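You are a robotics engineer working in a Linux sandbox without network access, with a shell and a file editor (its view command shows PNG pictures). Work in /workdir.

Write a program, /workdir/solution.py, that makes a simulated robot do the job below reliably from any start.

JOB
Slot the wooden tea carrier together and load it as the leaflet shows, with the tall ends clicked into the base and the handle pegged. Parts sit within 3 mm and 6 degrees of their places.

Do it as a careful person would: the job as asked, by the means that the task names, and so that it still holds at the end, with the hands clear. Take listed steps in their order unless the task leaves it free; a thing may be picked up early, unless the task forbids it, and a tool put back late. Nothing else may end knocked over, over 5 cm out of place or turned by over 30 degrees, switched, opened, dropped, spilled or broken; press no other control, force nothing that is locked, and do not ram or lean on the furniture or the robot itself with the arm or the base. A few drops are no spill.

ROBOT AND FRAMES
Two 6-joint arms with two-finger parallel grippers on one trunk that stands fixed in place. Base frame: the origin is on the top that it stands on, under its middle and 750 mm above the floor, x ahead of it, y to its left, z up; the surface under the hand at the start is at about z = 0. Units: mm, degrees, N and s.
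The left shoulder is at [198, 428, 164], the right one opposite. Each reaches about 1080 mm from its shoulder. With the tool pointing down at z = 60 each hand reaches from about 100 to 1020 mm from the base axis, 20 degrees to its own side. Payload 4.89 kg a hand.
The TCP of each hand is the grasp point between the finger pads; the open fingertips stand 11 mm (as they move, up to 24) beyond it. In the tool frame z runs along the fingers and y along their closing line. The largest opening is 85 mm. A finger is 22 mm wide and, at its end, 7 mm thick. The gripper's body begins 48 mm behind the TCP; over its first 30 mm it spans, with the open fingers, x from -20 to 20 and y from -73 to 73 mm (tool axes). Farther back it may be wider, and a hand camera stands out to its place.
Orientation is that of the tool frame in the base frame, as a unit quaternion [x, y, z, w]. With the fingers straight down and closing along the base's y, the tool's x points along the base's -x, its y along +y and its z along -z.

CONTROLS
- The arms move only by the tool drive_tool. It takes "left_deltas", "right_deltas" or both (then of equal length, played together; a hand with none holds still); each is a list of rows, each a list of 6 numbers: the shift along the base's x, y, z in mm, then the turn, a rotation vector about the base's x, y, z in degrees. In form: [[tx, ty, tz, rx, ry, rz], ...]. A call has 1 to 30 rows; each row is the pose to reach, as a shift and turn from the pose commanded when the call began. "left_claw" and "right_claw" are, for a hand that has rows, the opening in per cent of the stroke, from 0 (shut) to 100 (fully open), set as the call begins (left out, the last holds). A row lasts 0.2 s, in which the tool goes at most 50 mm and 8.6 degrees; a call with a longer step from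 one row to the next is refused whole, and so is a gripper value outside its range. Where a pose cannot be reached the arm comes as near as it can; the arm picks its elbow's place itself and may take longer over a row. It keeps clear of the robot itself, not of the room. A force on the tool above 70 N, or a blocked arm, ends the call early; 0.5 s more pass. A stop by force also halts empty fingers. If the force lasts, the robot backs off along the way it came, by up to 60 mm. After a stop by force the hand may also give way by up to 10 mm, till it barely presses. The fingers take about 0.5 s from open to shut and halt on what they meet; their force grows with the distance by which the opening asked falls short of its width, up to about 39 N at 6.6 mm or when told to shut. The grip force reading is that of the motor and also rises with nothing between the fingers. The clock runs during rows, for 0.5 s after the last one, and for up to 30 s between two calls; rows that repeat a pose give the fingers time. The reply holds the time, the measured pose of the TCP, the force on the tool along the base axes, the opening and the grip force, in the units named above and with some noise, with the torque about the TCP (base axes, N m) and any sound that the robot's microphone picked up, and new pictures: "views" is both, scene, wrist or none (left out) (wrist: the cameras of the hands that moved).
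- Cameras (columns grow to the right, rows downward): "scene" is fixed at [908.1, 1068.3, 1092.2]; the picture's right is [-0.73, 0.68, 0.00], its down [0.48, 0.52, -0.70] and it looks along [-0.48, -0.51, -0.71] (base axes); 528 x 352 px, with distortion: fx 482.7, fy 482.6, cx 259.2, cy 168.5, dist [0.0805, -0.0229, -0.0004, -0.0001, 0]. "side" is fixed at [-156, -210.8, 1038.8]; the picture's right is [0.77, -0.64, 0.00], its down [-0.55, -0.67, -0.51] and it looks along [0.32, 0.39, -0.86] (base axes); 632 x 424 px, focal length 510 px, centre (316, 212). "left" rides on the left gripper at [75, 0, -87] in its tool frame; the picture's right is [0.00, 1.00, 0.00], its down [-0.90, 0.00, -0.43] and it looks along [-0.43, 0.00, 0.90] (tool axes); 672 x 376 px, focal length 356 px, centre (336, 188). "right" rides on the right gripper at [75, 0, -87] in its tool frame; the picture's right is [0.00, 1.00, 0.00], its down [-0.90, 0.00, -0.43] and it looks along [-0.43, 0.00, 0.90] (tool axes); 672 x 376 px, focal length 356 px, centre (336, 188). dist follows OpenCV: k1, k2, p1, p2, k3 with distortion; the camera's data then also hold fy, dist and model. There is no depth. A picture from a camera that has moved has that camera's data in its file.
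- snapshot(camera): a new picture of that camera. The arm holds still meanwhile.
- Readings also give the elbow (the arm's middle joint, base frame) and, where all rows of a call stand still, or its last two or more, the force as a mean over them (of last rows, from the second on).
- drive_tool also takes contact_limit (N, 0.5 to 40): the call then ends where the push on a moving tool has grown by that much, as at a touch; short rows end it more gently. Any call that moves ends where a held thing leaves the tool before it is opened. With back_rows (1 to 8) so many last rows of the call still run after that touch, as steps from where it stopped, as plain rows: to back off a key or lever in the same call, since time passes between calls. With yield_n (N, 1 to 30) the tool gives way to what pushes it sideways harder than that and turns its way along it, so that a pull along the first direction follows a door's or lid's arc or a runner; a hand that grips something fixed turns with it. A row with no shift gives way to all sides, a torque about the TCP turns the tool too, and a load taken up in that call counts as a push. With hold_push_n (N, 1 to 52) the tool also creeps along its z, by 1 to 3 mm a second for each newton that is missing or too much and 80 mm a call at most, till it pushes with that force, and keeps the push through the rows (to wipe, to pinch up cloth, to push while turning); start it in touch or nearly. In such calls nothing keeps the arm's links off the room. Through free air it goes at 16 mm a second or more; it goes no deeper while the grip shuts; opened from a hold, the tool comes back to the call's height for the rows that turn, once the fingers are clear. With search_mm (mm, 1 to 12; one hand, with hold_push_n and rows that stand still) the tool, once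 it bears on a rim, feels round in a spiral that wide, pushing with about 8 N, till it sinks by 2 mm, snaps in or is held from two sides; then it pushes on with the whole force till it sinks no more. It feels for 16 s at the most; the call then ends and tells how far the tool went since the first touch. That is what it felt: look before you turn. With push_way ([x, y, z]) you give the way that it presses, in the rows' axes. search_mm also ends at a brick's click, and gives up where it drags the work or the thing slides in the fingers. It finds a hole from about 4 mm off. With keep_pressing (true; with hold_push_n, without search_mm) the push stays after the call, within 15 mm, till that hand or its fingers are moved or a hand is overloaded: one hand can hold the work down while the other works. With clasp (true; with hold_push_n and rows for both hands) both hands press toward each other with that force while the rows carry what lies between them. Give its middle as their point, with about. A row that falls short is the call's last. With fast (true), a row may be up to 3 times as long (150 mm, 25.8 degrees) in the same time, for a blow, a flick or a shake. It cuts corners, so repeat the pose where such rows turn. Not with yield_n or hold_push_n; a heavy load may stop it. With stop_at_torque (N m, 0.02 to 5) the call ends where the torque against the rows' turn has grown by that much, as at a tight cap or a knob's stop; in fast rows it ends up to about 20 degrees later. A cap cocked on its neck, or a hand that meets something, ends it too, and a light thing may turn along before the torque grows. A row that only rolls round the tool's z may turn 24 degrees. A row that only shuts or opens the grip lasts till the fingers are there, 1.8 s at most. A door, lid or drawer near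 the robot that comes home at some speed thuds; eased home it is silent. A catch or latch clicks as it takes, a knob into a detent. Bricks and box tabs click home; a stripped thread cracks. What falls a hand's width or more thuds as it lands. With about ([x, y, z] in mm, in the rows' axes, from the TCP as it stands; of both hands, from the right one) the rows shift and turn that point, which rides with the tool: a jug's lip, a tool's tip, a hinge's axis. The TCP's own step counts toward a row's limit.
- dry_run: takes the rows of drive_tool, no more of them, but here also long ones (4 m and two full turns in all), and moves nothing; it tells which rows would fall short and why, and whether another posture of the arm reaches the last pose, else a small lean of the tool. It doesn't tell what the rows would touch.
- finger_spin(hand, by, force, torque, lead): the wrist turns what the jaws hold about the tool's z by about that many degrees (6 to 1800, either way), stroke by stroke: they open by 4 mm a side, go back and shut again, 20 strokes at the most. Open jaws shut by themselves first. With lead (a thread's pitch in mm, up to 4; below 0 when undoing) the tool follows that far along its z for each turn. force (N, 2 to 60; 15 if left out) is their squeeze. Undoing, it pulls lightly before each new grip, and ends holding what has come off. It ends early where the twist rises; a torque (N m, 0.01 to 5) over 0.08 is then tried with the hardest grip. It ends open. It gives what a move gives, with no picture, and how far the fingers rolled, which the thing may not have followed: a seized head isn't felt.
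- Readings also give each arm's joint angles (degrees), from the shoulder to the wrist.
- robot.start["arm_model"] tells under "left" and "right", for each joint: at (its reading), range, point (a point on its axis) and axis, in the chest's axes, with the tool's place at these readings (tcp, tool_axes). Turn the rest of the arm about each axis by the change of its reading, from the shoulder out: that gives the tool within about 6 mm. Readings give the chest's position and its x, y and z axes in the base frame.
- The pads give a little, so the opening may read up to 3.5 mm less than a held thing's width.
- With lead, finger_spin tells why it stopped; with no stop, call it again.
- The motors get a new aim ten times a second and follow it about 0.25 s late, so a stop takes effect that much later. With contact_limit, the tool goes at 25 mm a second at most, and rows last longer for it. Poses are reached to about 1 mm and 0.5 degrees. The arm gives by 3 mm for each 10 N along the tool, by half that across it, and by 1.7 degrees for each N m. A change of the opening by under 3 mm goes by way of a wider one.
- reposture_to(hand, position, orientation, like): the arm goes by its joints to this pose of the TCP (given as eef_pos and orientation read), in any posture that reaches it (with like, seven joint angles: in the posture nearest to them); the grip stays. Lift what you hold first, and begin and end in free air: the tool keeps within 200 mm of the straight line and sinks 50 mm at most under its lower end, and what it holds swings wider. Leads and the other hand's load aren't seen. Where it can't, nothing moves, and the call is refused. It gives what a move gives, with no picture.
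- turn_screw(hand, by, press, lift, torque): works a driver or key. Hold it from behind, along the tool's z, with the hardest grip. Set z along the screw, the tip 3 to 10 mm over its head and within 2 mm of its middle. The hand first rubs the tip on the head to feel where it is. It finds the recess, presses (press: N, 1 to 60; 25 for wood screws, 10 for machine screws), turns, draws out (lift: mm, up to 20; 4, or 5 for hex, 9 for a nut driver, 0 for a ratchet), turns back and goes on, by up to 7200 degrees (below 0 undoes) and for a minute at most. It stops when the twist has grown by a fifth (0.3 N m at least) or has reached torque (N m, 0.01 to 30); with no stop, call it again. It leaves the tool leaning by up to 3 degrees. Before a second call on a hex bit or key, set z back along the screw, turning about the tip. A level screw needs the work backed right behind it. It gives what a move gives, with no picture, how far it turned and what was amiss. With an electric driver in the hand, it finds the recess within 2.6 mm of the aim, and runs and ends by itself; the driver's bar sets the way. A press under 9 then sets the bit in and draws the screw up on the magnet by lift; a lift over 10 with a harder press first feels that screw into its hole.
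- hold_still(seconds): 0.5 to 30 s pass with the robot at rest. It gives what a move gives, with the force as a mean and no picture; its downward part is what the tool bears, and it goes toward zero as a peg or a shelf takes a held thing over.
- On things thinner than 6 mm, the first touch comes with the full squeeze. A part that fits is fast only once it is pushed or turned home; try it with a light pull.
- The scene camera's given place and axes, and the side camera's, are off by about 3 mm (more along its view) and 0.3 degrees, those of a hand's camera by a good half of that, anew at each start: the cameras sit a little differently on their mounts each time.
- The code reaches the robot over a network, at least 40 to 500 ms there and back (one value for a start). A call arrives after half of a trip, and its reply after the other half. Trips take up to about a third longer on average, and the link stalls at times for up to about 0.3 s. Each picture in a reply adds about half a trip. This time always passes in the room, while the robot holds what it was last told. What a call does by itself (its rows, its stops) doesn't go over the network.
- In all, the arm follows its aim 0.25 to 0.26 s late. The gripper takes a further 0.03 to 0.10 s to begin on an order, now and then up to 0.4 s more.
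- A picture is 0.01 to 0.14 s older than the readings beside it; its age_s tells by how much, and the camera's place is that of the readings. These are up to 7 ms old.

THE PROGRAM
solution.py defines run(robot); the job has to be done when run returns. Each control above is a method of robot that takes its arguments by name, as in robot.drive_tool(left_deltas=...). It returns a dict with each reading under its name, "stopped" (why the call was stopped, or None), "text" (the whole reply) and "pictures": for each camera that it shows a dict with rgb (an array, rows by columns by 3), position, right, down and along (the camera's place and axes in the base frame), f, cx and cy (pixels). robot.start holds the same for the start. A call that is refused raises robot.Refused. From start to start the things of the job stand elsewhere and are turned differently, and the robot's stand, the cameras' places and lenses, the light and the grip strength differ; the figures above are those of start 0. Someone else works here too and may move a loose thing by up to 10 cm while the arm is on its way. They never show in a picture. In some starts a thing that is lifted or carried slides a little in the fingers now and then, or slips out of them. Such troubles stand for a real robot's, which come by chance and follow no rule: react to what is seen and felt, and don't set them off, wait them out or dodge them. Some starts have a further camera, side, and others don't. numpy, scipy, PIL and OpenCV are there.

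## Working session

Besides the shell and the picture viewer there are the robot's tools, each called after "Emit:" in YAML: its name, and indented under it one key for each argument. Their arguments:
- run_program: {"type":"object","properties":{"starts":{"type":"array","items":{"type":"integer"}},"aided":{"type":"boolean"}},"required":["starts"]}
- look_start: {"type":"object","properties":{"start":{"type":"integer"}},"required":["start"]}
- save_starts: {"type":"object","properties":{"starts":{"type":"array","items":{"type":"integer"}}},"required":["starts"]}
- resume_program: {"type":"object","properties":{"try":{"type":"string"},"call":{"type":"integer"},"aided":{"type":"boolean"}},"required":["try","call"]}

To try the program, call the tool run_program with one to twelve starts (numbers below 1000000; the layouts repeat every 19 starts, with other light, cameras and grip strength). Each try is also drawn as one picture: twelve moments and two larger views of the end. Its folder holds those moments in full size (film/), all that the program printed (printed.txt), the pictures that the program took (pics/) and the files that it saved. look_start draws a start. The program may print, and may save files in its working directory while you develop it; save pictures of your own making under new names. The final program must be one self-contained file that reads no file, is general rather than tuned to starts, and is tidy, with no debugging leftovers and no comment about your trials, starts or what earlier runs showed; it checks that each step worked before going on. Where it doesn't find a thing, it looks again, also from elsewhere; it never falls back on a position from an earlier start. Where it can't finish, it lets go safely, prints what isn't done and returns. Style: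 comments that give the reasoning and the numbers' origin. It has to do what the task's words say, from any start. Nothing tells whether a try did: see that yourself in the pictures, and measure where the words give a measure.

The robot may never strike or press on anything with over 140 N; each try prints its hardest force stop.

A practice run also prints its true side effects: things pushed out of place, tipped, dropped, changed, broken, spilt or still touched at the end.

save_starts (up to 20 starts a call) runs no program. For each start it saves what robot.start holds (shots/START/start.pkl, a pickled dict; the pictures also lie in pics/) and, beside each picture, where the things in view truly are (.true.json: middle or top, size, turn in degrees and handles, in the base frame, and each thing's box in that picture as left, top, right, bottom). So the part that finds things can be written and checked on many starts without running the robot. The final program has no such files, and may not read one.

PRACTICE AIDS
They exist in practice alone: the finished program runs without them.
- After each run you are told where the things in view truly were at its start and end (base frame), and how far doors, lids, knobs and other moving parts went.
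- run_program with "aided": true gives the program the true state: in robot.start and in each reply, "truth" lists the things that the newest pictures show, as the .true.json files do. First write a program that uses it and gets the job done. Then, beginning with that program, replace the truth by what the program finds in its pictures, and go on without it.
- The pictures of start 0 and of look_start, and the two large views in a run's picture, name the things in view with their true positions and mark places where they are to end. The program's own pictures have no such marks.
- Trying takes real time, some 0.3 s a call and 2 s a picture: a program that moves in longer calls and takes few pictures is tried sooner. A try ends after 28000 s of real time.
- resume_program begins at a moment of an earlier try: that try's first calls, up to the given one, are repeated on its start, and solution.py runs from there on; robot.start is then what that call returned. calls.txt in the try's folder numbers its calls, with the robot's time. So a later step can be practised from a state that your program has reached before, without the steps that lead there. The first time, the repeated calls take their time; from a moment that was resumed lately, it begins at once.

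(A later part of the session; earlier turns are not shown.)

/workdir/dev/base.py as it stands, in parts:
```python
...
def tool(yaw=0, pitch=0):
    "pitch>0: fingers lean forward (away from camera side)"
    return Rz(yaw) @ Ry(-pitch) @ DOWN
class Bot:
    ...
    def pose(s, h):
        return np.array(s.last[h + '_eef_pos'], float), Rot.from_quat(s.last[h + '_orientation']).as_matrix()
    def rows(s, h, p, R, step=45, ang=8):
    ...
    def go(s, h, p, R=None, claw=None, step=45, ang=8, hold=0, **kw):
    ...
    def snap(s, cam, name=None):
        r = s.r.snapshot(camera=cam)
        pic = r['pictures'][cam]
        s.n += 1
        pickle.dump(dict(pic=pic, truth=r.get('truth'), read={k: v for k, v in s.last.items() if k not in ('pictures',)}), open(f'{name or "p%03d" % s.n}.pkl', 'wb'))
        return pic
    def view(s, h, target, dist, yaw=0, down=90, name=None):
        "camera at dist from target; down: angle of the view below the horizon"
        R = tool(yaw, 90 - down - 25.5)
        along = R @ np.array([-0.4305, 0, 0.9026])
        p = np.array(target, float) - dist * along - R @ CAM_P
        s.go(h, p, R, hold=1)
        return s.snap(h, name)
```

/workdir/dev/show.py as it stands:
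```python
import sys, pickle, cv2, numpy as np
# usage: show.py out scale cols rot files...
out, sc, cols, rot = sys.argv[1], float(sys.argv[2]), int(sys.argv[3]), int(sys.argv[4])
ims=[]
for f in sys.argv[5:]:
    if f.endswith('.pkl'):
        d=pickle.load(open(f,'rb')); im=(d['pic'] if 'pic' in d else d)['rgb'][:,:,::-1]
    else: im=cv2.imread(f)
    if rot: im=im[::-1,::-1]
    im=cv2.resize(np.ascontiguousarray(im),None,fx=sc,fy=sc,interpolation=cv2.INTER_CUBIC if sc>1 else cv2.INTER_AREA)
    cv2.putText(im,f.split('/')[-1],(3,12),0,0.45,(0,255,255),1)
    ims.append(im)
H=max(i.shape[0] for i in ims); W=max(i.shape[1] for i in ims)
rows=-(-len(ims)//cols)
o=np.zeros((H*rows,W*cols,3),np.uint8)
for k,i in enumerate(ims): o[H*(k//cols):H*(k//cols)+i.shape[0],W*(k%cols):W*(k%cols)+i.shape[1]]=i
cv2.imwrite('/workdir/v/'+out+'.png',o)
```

View /workdir/v/a.png

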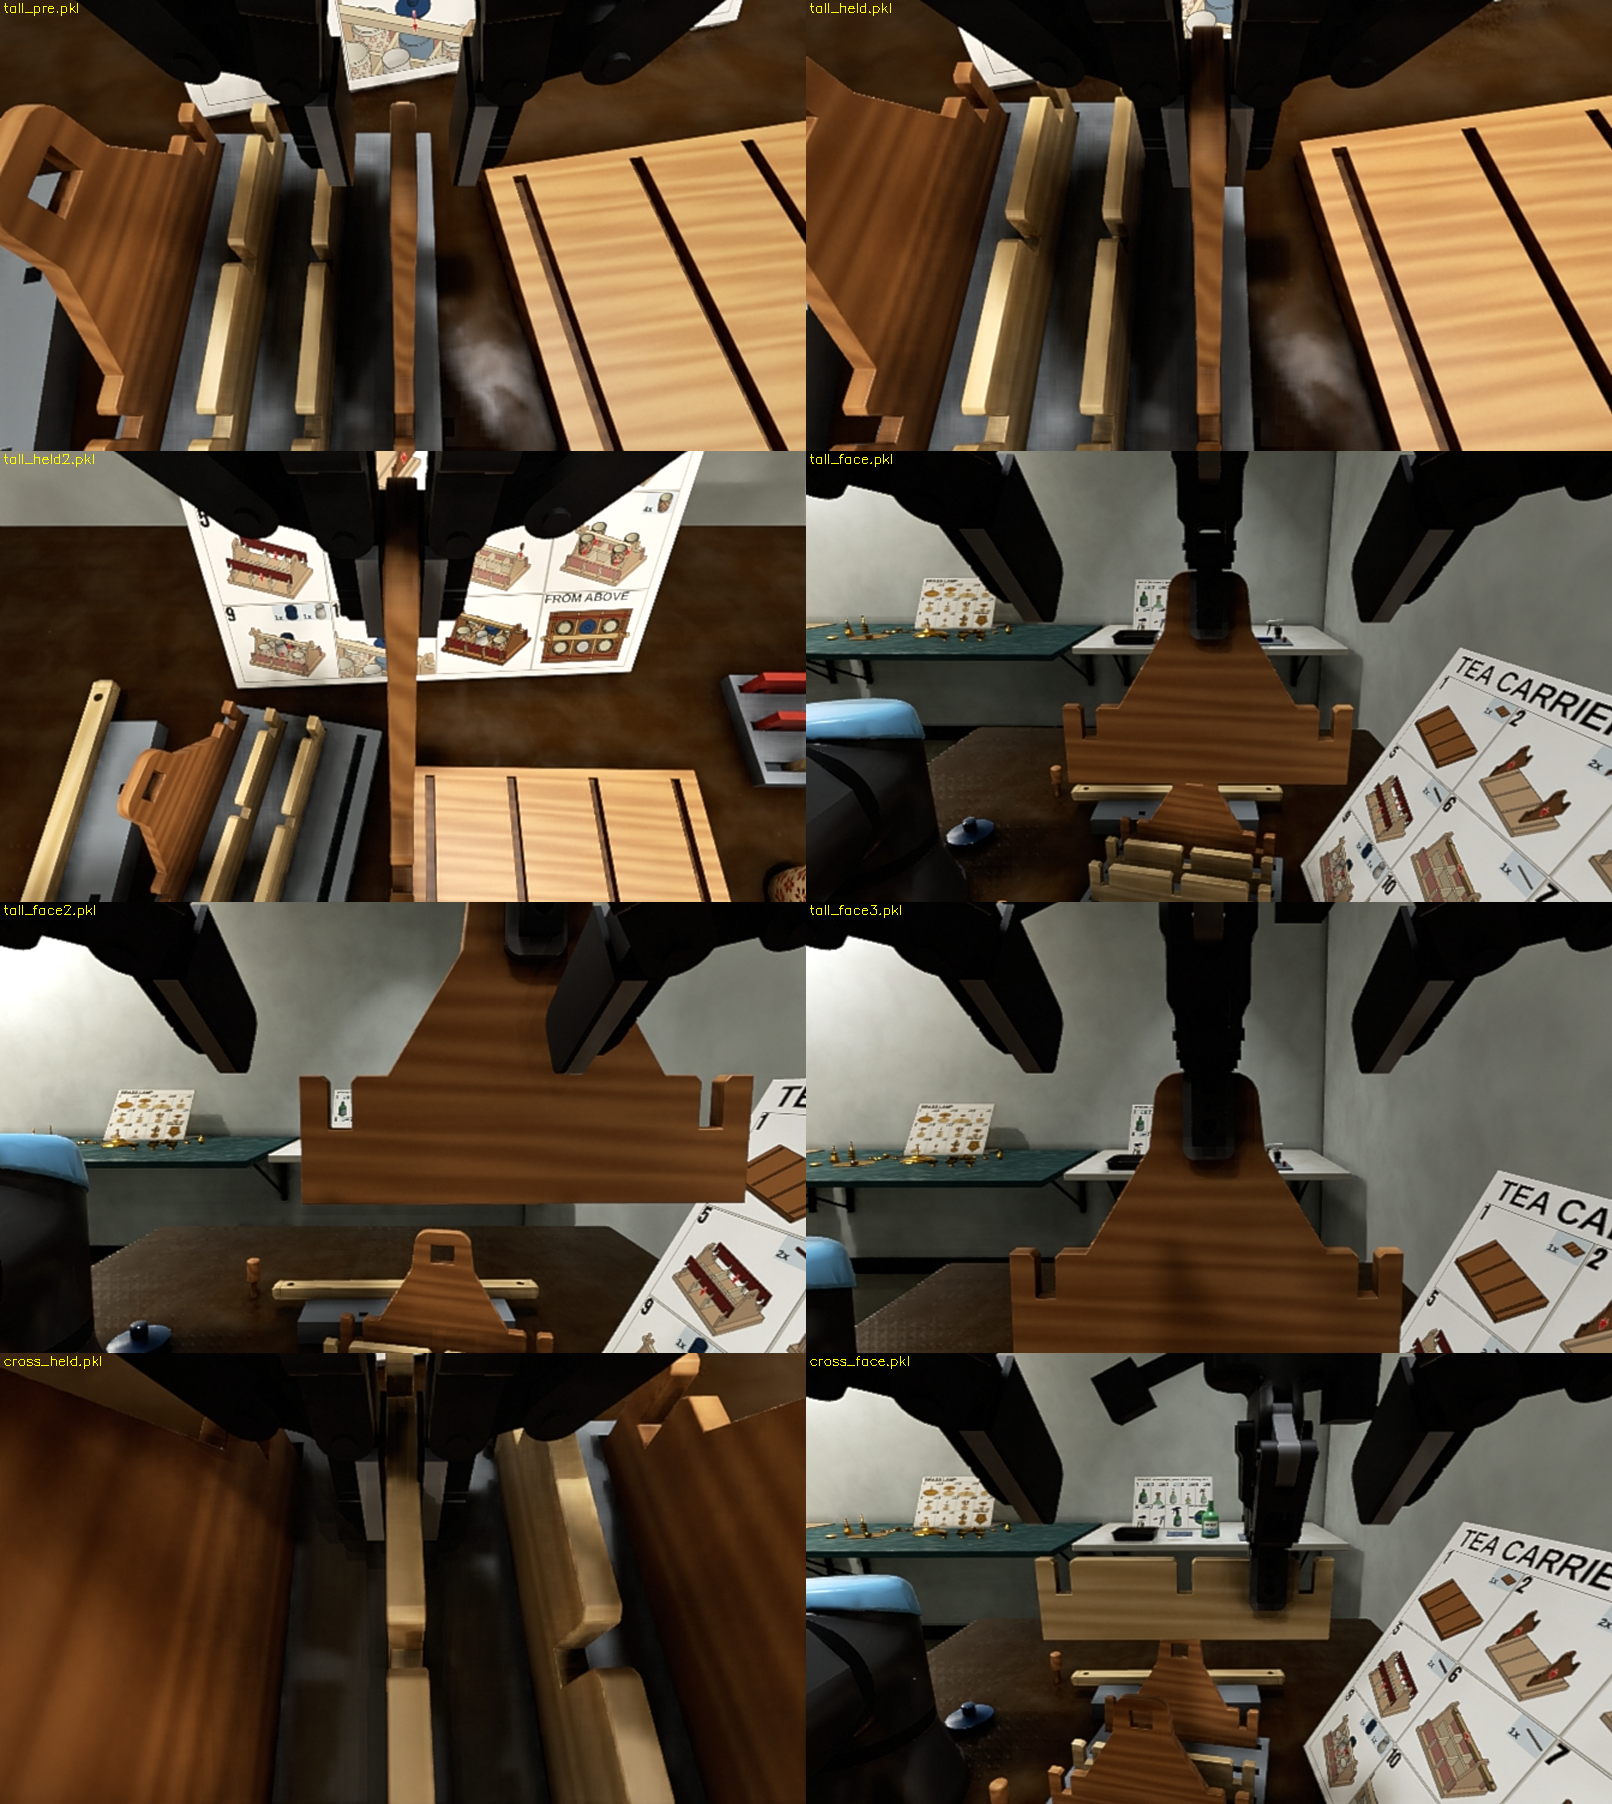

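```bash
cd /workdir; cat > dev/util.py <<'EOF'
import numpy as np, pickle, cv2
from scipy.spatial.transform import Rotation as Rot
np.set_printoptions(precision=2, suppress=True, linewidth=160)
def load(f): return pickle.load(open(f,'rb'))
def proj(pic,P):
    d=np.asarray(P,float)-pic['position']
    z=d@pic['along']
    return np.stack([pic['cx']+pic['f']*(d@pic['right'])/z, pic['cy']+pic['f']*(d@pic['down'])/z],-1)
def rect(pic,o,u,v,ur,vr,s=6,grid=10,gain=1.0,off=-0.5):
    "plane o+a*u+b*v; a to the right, b up"
    a=np.arange(ur[0],ur[1],1/s)+0.5/s; b=np.arange(vr[1],vr[0],-1/s)-0.5/s
    P=np.asarray(o,float)+a[None,:,None]*np.asarray(u,float)+b[:,None,None]*np.asarray(v,float)
    uv=(proj(pic,P)+off).astype(np.float32)
    im=cv2.remap(np.ascontiguousarray(pic['rgb'][:,:,::-1]),uv[...,0],uv[...,1],cv2.INTER_CUBIC)
    im=(255*(im/255.)**(1/gain)).astype(np.uint8)
    ov=im.copy()
    if grid:
        for x in range(int(np.ceil(ur[0]/grid))*grid,int(ur[1]),grid):
            X=int((x-ur[0])*s); cv2.line(ov,(X,0),(X,im.shape[0]),(255,255,0),1)
        for y in range(int(np.ceil(vr[0]/grid))*grid,int(vr[1]),grid):
            Y=int((vr[1]-y)*s); cv2.line(ov,(0,Y),(im.shape[1],Y),(255,255,0),1)
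        im=cv2.addWeighted(im,0.7,ov,0.3,0)
        for x in range(int(np.ceil(ur[0]/grid))*grid,int(ur[1]),grid):
            cv2.putText(im,str(x),(int((x-ur[0])*s)+1,11),0,0.38,(0,255,255),1)
        for y in range(int(np.ceil(vr[0]/grid))*grid,int(vr[1]),grid):
            cv2.putText(im,str(y),(1,int((vr[1]-y)*s)-2),0,0.38,(0,255,255),1)
    return im
def pose(read,h): return np.array(read[h+'_eef_pos']),Rot.from_quat(read[h+'_orientation']).as_matrix()
def stack(ims,name,horiz=False):
    if horiz:
        H=max(i.shape[0] for i in ims); o=np.hstack([np.pad(i,((0,H-i.shape[0]),(0,4),(0,0))) for i in ims])
    else:
        W=max(i.shape[1] for i in ims); o=np.vstack([np.pad(i,((0,4),(0,W-i.shape[1]),(0,0))) for i in ims])
    if name: cv2.imwrite('/workdir/v/'+name+'.png',o)
    return o
EOF
cat > /tmp/a.py <<'EOF'
import sys; sys.path.insert(0,'/workdir/dev')
from util import *
R='/workdir/runs/003_start0/'
ims=[]
for n,ur,vr in [('tall_face3',(-100,100),(-125,25)),('tall_face2',(-100,100),(-125,-50)),('cross_face3',(-140,60),(-55,25))]:
    d=load(R+n+'.pkl'); p,M=pose(d['read'],'left')
    ims.append(rect(d['pic'],p-4*M[:,1],-M[:,0],-M[:,2],ur,vr,s=6,gain=1.6))
stack(ims,'a')
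EOF
python3 /tmp/a.py; R=runs/003_start0; python3 dev/show.py b 1.2 2 1 $R/leaf0.pkl $R/leaf1.pkl $R/leaf3.pkl $R/leaf4.pkl $R/groove0.pkl $R/groove1.pkl
```

```text
(no output)
```

View /workdir/v/a.png

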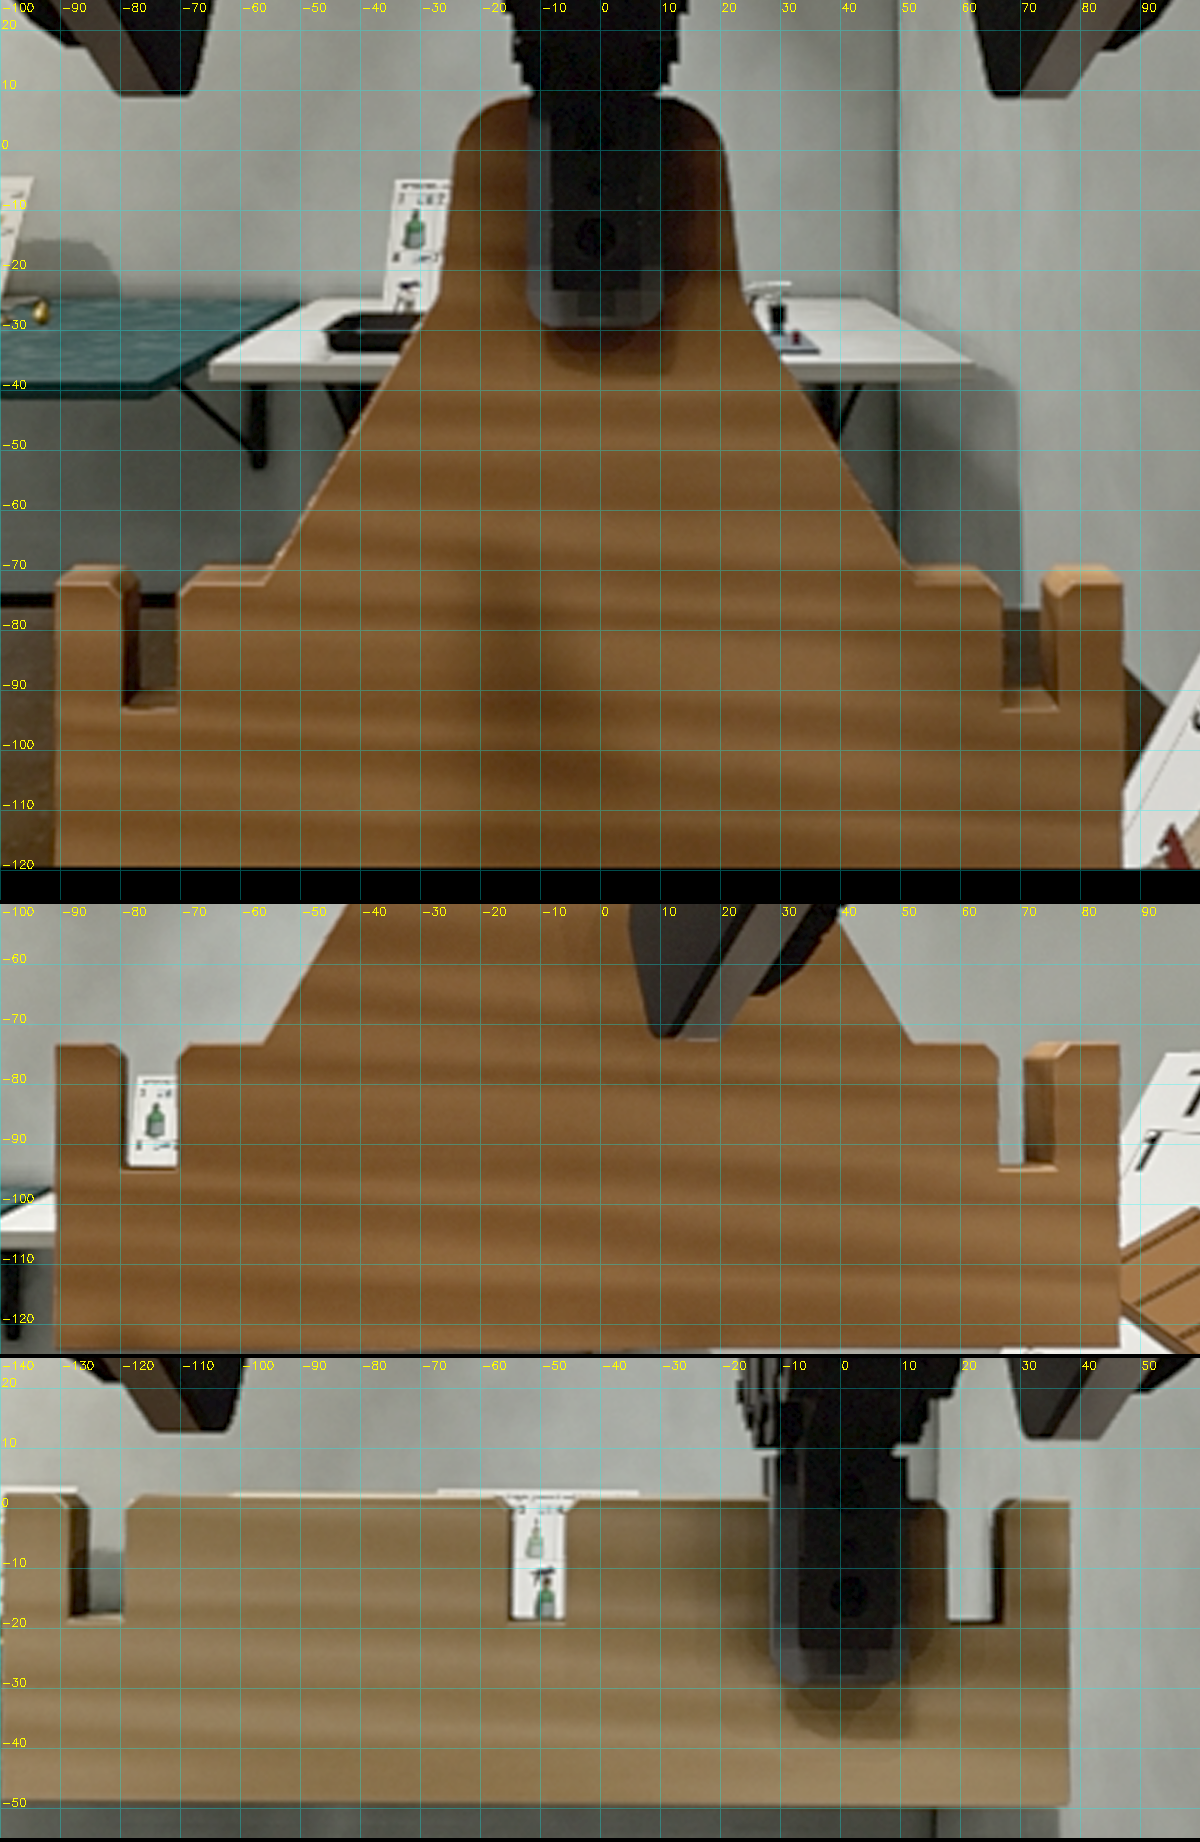

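View /workdir/v/b.png

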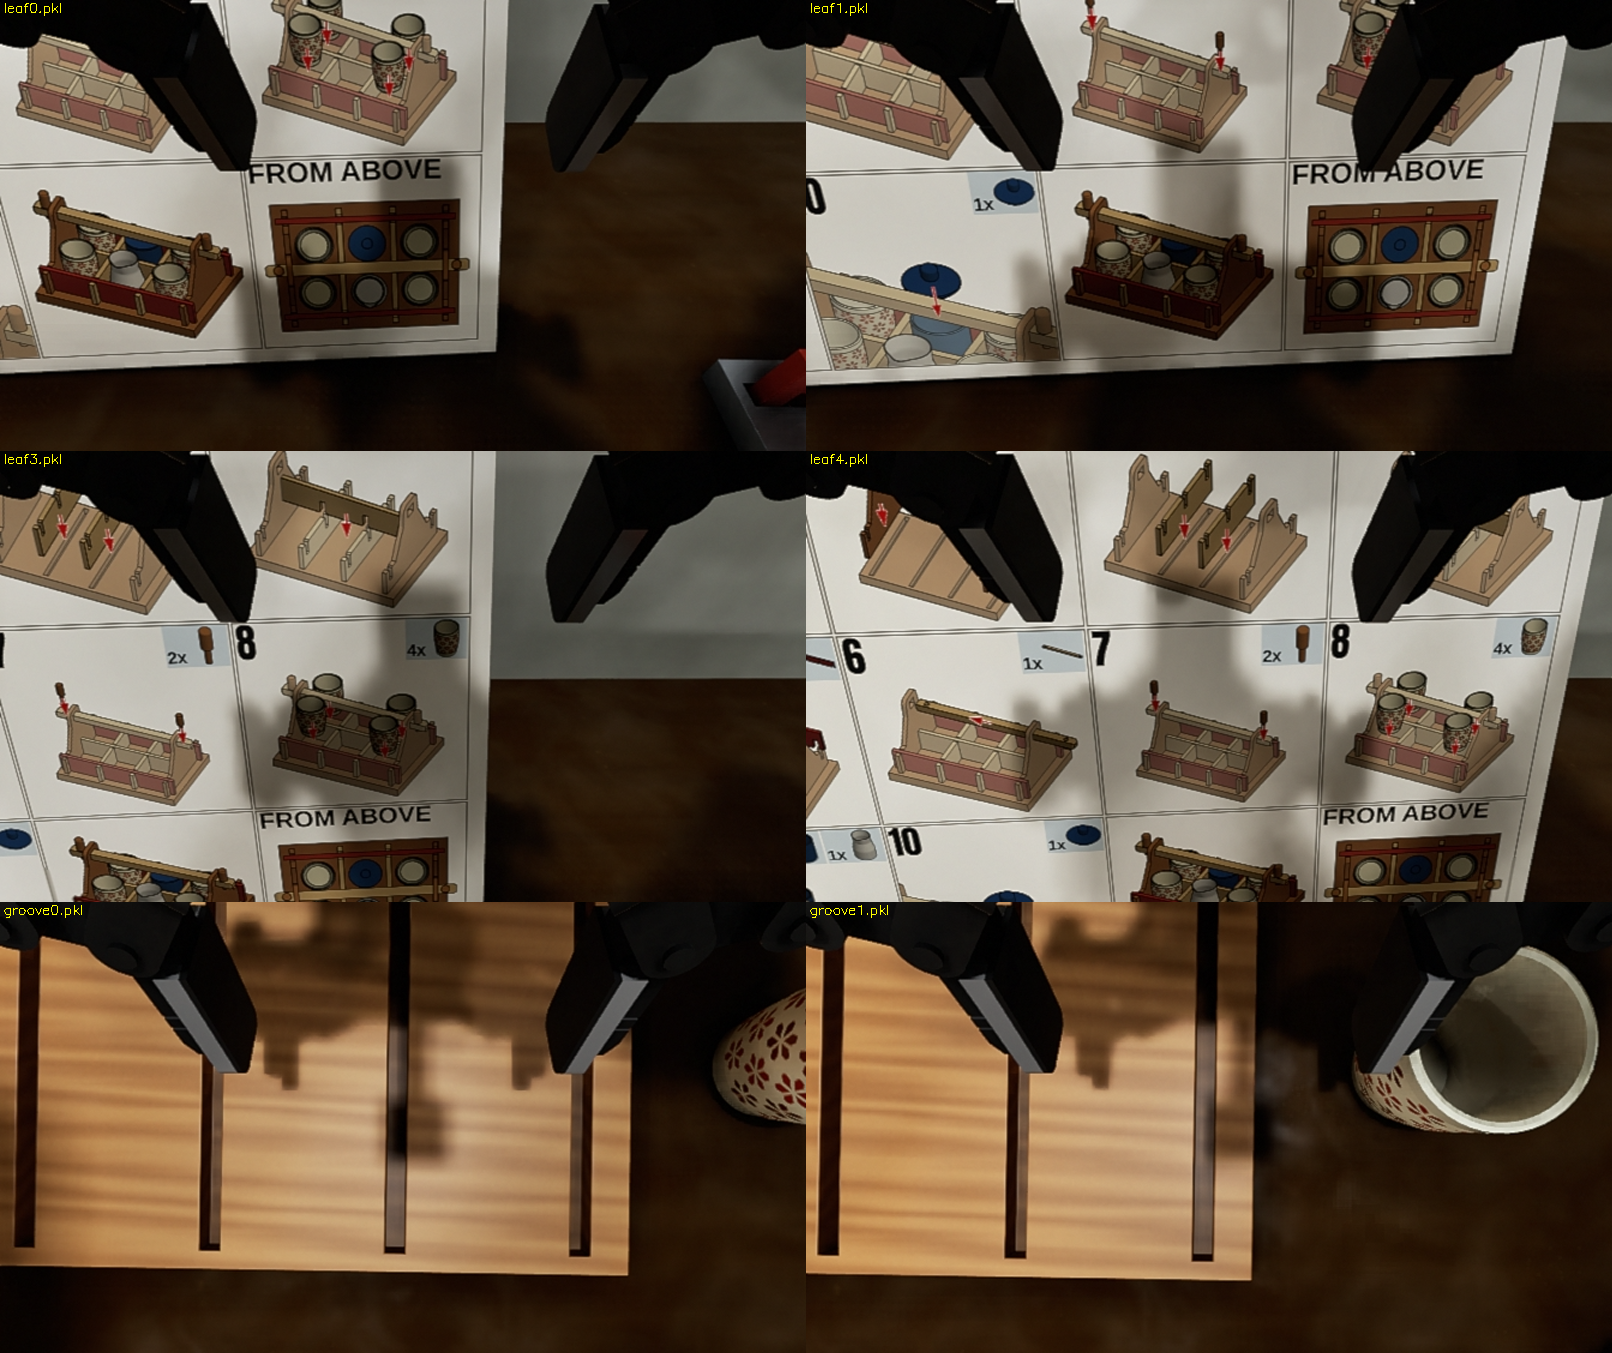

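```bash
cd /workdir; cat > dev/e3.py <<'EOF'
def run(robot):
    b = Bot(robot)
    b.go('right', [450, -100, 380], claw=100)
    b.go('right', [400, -200, 350], tool(90))
    b.go('left', [400, 650, 400], tool())
    # gripper silhouettes
    q = np.array([380, 330, 300.])
    b.go('left', q, tool(0), hold=2)
    b.view('right', q + [0, 0, 80], 330, 90, 0, 'gx')
    b.go('left', q, tool(90), hold=2)
    for c in (100, 70, 35, 10, 0):
        b.go('left', q, claw=c, hold=4)
        b.snap('right', 'gy%d' % c)
        b.snap('left', 'own%d' % c)
    b.view('right', q + [0, 0, 200], 480, 90, 0, 'wristy')
    b.go('left', q, tool(0), hold=2)
    b.snap('right', 'wristx')
    b.go('left', [400, 650, 400], tool(), claw=100)
    b.go('right', [400, -200, 350], tool(0))
    b.view('right', [311, -220, 30], 190, 0, 60, 'pot')
    b.go('right', [350, -200, 300], tool(0))
    b.view('right', [177, -272, 50], 220, -45, 90, 'creamer_top')
    b.go('right', [350, -200, 300], tool(0))
    # left looks at the small things
    b.view('left', [148, 664, 25], 230, 180 - 45, 50, 'peg')
    b.go('left', [350, 700, 300], tool())
    b.view('left', [230, 623, 38], 170, 0, 90, 'bar_end')
    b.go('left', [350, 700, 300], tool())
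    b.view('left', [365, 505, 115], 180, -101, 25, 'hole')
    b.go('left', [400, 650, 350], tool(-90))
    # things held by the right hand and seen by the left
    def show(nm, p, zg, yaw, claw, dist, dz=0):
        p = np.array(p, float)
        b.go('right', p + [0, 0, 250], tool(yaw), claw=claw)
        b.go('right', p + [0, 0, zg + 50], hold=2)
        b.snap('right', nm + '_pre')
        b.go('right', p + [0, 0, zg], hold=2, step=15)
        b.go('right', p + [0, 0, zg], claw=0, hold=4)
        b.go('right', p + [0, 0, 250])
        b.snap('right', nm + '_held')
        q = np.array([380, 120, 330.])
        b.go('right', q, tool(0), hold=3)
        b.view('left', q + [0, 0, dz], dist, -90, 0, nm + '_face')
        b.go('right', p + [0, 0, 250], tool(yaw))
        b.go('right', p + [0, 0, zg + 25], hold=3)
        b.go('right', p + [0, 0, zg + 1], step=10)
        b.go('right', b.cmd['right'][0], claw=claw, hold=3)
        b.go('right', p + [0, 0, 250])
    b.view('left', [380, 120, 300], 230, -90, 0)
    show('centre', [400, -144, 0], 52, 89, 30, 200, -20)
    show('rail', [480, -146, 0], 52, 89, 30, 200, -20)
    show('cup', [290, -8, 0], 65, 90, 100, 170, -30)
    show('pot', [311, -220, 0], 55, 90, 100, 170, -30)
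    show('creamer', [177, -272, 0], 60, 90, 100, 170, -30)
EOF
cat dev/base.py dev/e3.py > solution.py
```

```text
(no output)
```

Emit:
run_program:
  starts: [0]
  aided: true

```text
start 0: the program ran to its end; ended at 212 s after 120 calls; force stops 0; side effects: none; picture: runs/004_start0/film.png
truly, at the start (base frame, mm): grooved base middle [302.0, 192.0, 9.0], turned -91.0 degrees; cross board middle [357.0, 466.0, 31.0], turned -101.0 degrees; cross board middle [350.0, 427.0, 31.0], turned -101.0 degrees; centre board middle [400.0, -144.0, 26.0], turned -91.0 degrees; side rail middle [440.0, -145.0, 26.0], turned -91.0 degrees; side rail middle [480.0, -146.0, 26.0], turned -91.0 degrees; handle bar middle [335.0, 623.0, 31.0], turned 0.0 degrees; locking peg middle [192.0, 395.0, 25.0], turned 162.0 degrees; locking peg middle [148.0, 664.0, 25.0], turned -89.0 degrees; flowered tea cup middle [62.0, 114.0, 34.0], turned 114.0 degrees; flowered tea cup middle [150.0, -116.0, 34.0], turned 163.0 degrees; flowered tea cup middle [103.0, 213.0, 34.0], turned 177.0 degrees; flowered tea cup middle [290.0, -8.0, 34.0], turned 3.0 degrees; steel creamer middle [177.0, -272.0, 37.0], turned -113.0 degrees; blue sugar pot middle [311.0, -220.0, 29.0], turned 146.0 degrees; blue pot lid middle [70.0, 561.0, 14.0], turned -144.0 degrees
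truly, at the end (base frame, mm): grooved base middle [302.0, 192.0, 9.0], turned -91.0 degrees; cross board middle [357.0, 466.0, 31.0], turned -101.0 degrees; cross board middle [350.0, 427.0, 31.0], turned -101.0 degrees; centre board middle [400.0, -144.0, 26.0], turned -91.0 degrees; side rail middle [440.0, -145.0, 26.0], turned -91.0 degrees; side rail middle [480.0, -146.0, 26.0], turned -91.0 degrees; handle bar middle [335.0, 623.0, 31.0], turned 0.0 degrees; locking peg middle [192.0, 395.0, 25.0], turned 162.0 degrees; locking peg middle [148.0, 664.0, 25.0], turned -89.0 degrees; flowered tea cup middle [62.0, 114.0, 34.0], turned 114.0 degrees; flowered tea cup middle [150.0, -116.0, 34.0], turned 163.0 degrees; flowered tea cup middle [103.0, 213.0, 34.0], turned 177.0 degrees; flowered tea cup middle [291.0, -7.0, 34.0], turned 5.0 degrees; steel creamer middle [177.0, -272.0, 37.0], turned -113.0 degrees; blue sugar pot middle [311.0, -220.0, 29.0], turned 145.0 degrees; blue pot lid middle [70.0, 561.0, 14.0], turned -144.0 degrees
os: [176.1, -271.2, 152.7]
right_orientation: [-0.707, 0.707, -0.001, -0.001]
right_force: [-0.3, 0.1, 0.3]
right_wrist_torque: [0.0, 0.01, 0.01]
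right_finger_gap: 0.3
right_grip_force: 31.0
right_joint angles: [7.2, -57.4, 0.0, 147.1, 89.8, 90.2, -82.7]
right_elbow: [-294.7, -458.9, 393.2]
right hand out of reach, approached as far as the arm can: row 1 (row 1: the arm would meet the robot's body; short by 8.0 mm and 0.0 degrees)
right joints allow a turn about the tool's z of: [150.0, -90.0]
chest position: [-0.0, 0.1, 164.2]
chest axes: [[1.0, 0.0, 0.0], [0.0, 1.0, 0.0], [0.0, 0.0, 1.0]]
go right [ 176.1 -271.2  152.7] err [15.3  0.7  0. ] [0.41 1.7  0.48] F [63.8, 3.2, -10.1] T [0.0, 1.72, 0.3] gap 76.3 gf 0.1 stop None
time_s: 210.9
left_eef_pos: [380.1, 179.1, 332.6]
left_orientation: [0.6, 0.597, -0.377, 0.376]
left_force: [0.5, -0.3, 0.9]
left_mean force: [-0.02, -0.15, 0.03]
left_wrist_torque: [0.03, 0.02, -0.03]
left_finger_gap: 85.2
left_grip_force: 0.1
left_joint angles: [-20.6, -24.5, 0.0, 122.4, 61.4, 32.6, -131.4]
left_elbow: [-101.4, 352.7, 550.7]
right_eef_pos: [191.4, -270.5, 152.7]
right_orientation: [0.71, -0.704, -0.012, 0.009]
right_force: [63.8, 3.2, -10.1]
right_mean force: [59.08, 2.24, -9.66]
right_wrist_torque: [0.0, 1.72, 0.3]
right_finger_gap: 76.3
right_grip_force: 0.1
right_joint angles: [5.9, -52.8, 0.0, 146.2, 91.8, 89.7, -84.6]
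right_elbow: [-275.5, -445.7, 419.2]
right joints allow a turn about the tool's z of: [120.0, -90.0]
chest position: [-0.0, 0.1, 164.2]
chest axes: [[1.0, 0.0, 0.0], [0.0, 1.0, 0.0], [0.0, 0.0, 1.0]]
go right [ 177. -272.  250.] err [-15.8   0.1  -1.1] [-0.16 -1.78 -0.57] F [-0.2, -1.0, -0.4] T [0.0, 0.02, -0.02] gap 85.1 gf 0.1 stop None
time_s: 212.3
left_eef_pos: [380.1, 179.1, 332.6]
left_orientation: [0.6, 0.597, -0.377, 0.377]
left_force: [0.2, -0.6, -0.1]
left_wrist_torque: [0.03, -0.03, -0.04]
left_finger_gap: 85.2
left_grip_force: 0.1
left_joint angles: [-20.6, -24.5, 0.0, 122.4, 61.4, 32.6, -131.4]
left_elbow: [-101.4, 352.7, 550.7]
right_eef_pos: [161.2, -271.9, 248.9]
right_orientation: [-0.707, 0.708, 0.0, 0.001]
right_force: [-0.2, -1.0, -0.4]
right_wrist_torque: [0.0, 0.02, -0.02]
right_finger_gap: 85.1
right_grip_force: 0.1
right_joint angles: [7.1, -58.0, 0.0, 133.0, 75.1, 89.9, -82.8]
right_elbow: [-299.5, -458.1, 386.3]
right joints allow a turn about the tool's z of: [250.0, -90.0]
chest position: [-0.0, 0.1, 164.2]
chest axes: [[1.0, 0.0, 0.0], [0.0, 1.0, 0.0], [0.0, 0.0, 1.0]]
```

```bash
cd /workdir; R=runs/004_start0; grep -E "reach|sound|click" $R/printed.txt | cut -c1-200; cat > /tmp/a.py <<'EOF'
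import sys; sys.path.insert(0,'/workdir/dev')
from util import *
R='/workdir/runs/004_start0/'
ims=[]
for n in ['gx','gy100','gy35','gy0']:
    d=load(R+n+'.pkl'); p,M=pose(d['read'],'left')
    u=-M[:,0] if n=='gx' else -M[:,1]
    ims.append(rect(d['pic'],p,u,-M[:,2],(-110,100) if n=='gx' else (-90,90),(-30,230),s=3.4,gain=2.5,grid=20))
stack([stack(ims[:2],None,True),stack(ims[2:],None,True)],'a')
EOF
python3 /tmp/a.py; python3 dev/show.py b 1.2 2 1 $R/wristx.pkl $R/wristy.pkl $R/pot.pkl $R/creamer_top.pkl $R/peg.pkl $R/bar_end.pkl $R/hole.pkl $R/cup_held.pkl
```

```text
right hand out of reach, approached as far as the arm can: row 7 (row 7: the arm would meet the robot's body; short by 35.0 mm and 8.0 degrees)
right hand out of reach, approached as far as the arm can: row 2 (row 2: the arm would meet the robot's body; short by 27.0 mm and 0.0 degrees)
right hand out of reach, approached as far as the arm can: row 1 (row 1: the arm would meet the robot's body; short by 14.0 mm and 0.0 degrees)
right hand out of reach, approached as far as the arm can: row 1 (row 1: the arm would meet the robot's body; short by 36.0 mm and 0.0 degrees)
right hand out of reach, approached as far as the arm can: row 3 (row 3: the arm would meet the robot's body; short by 29.0 mm and 0.0 degrees)
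right hand out of reach, approached as far as the arm can: row 1 (row 1: the arm would meet the robot's body; short by 8.0 mm and 0.0 degrees)
```

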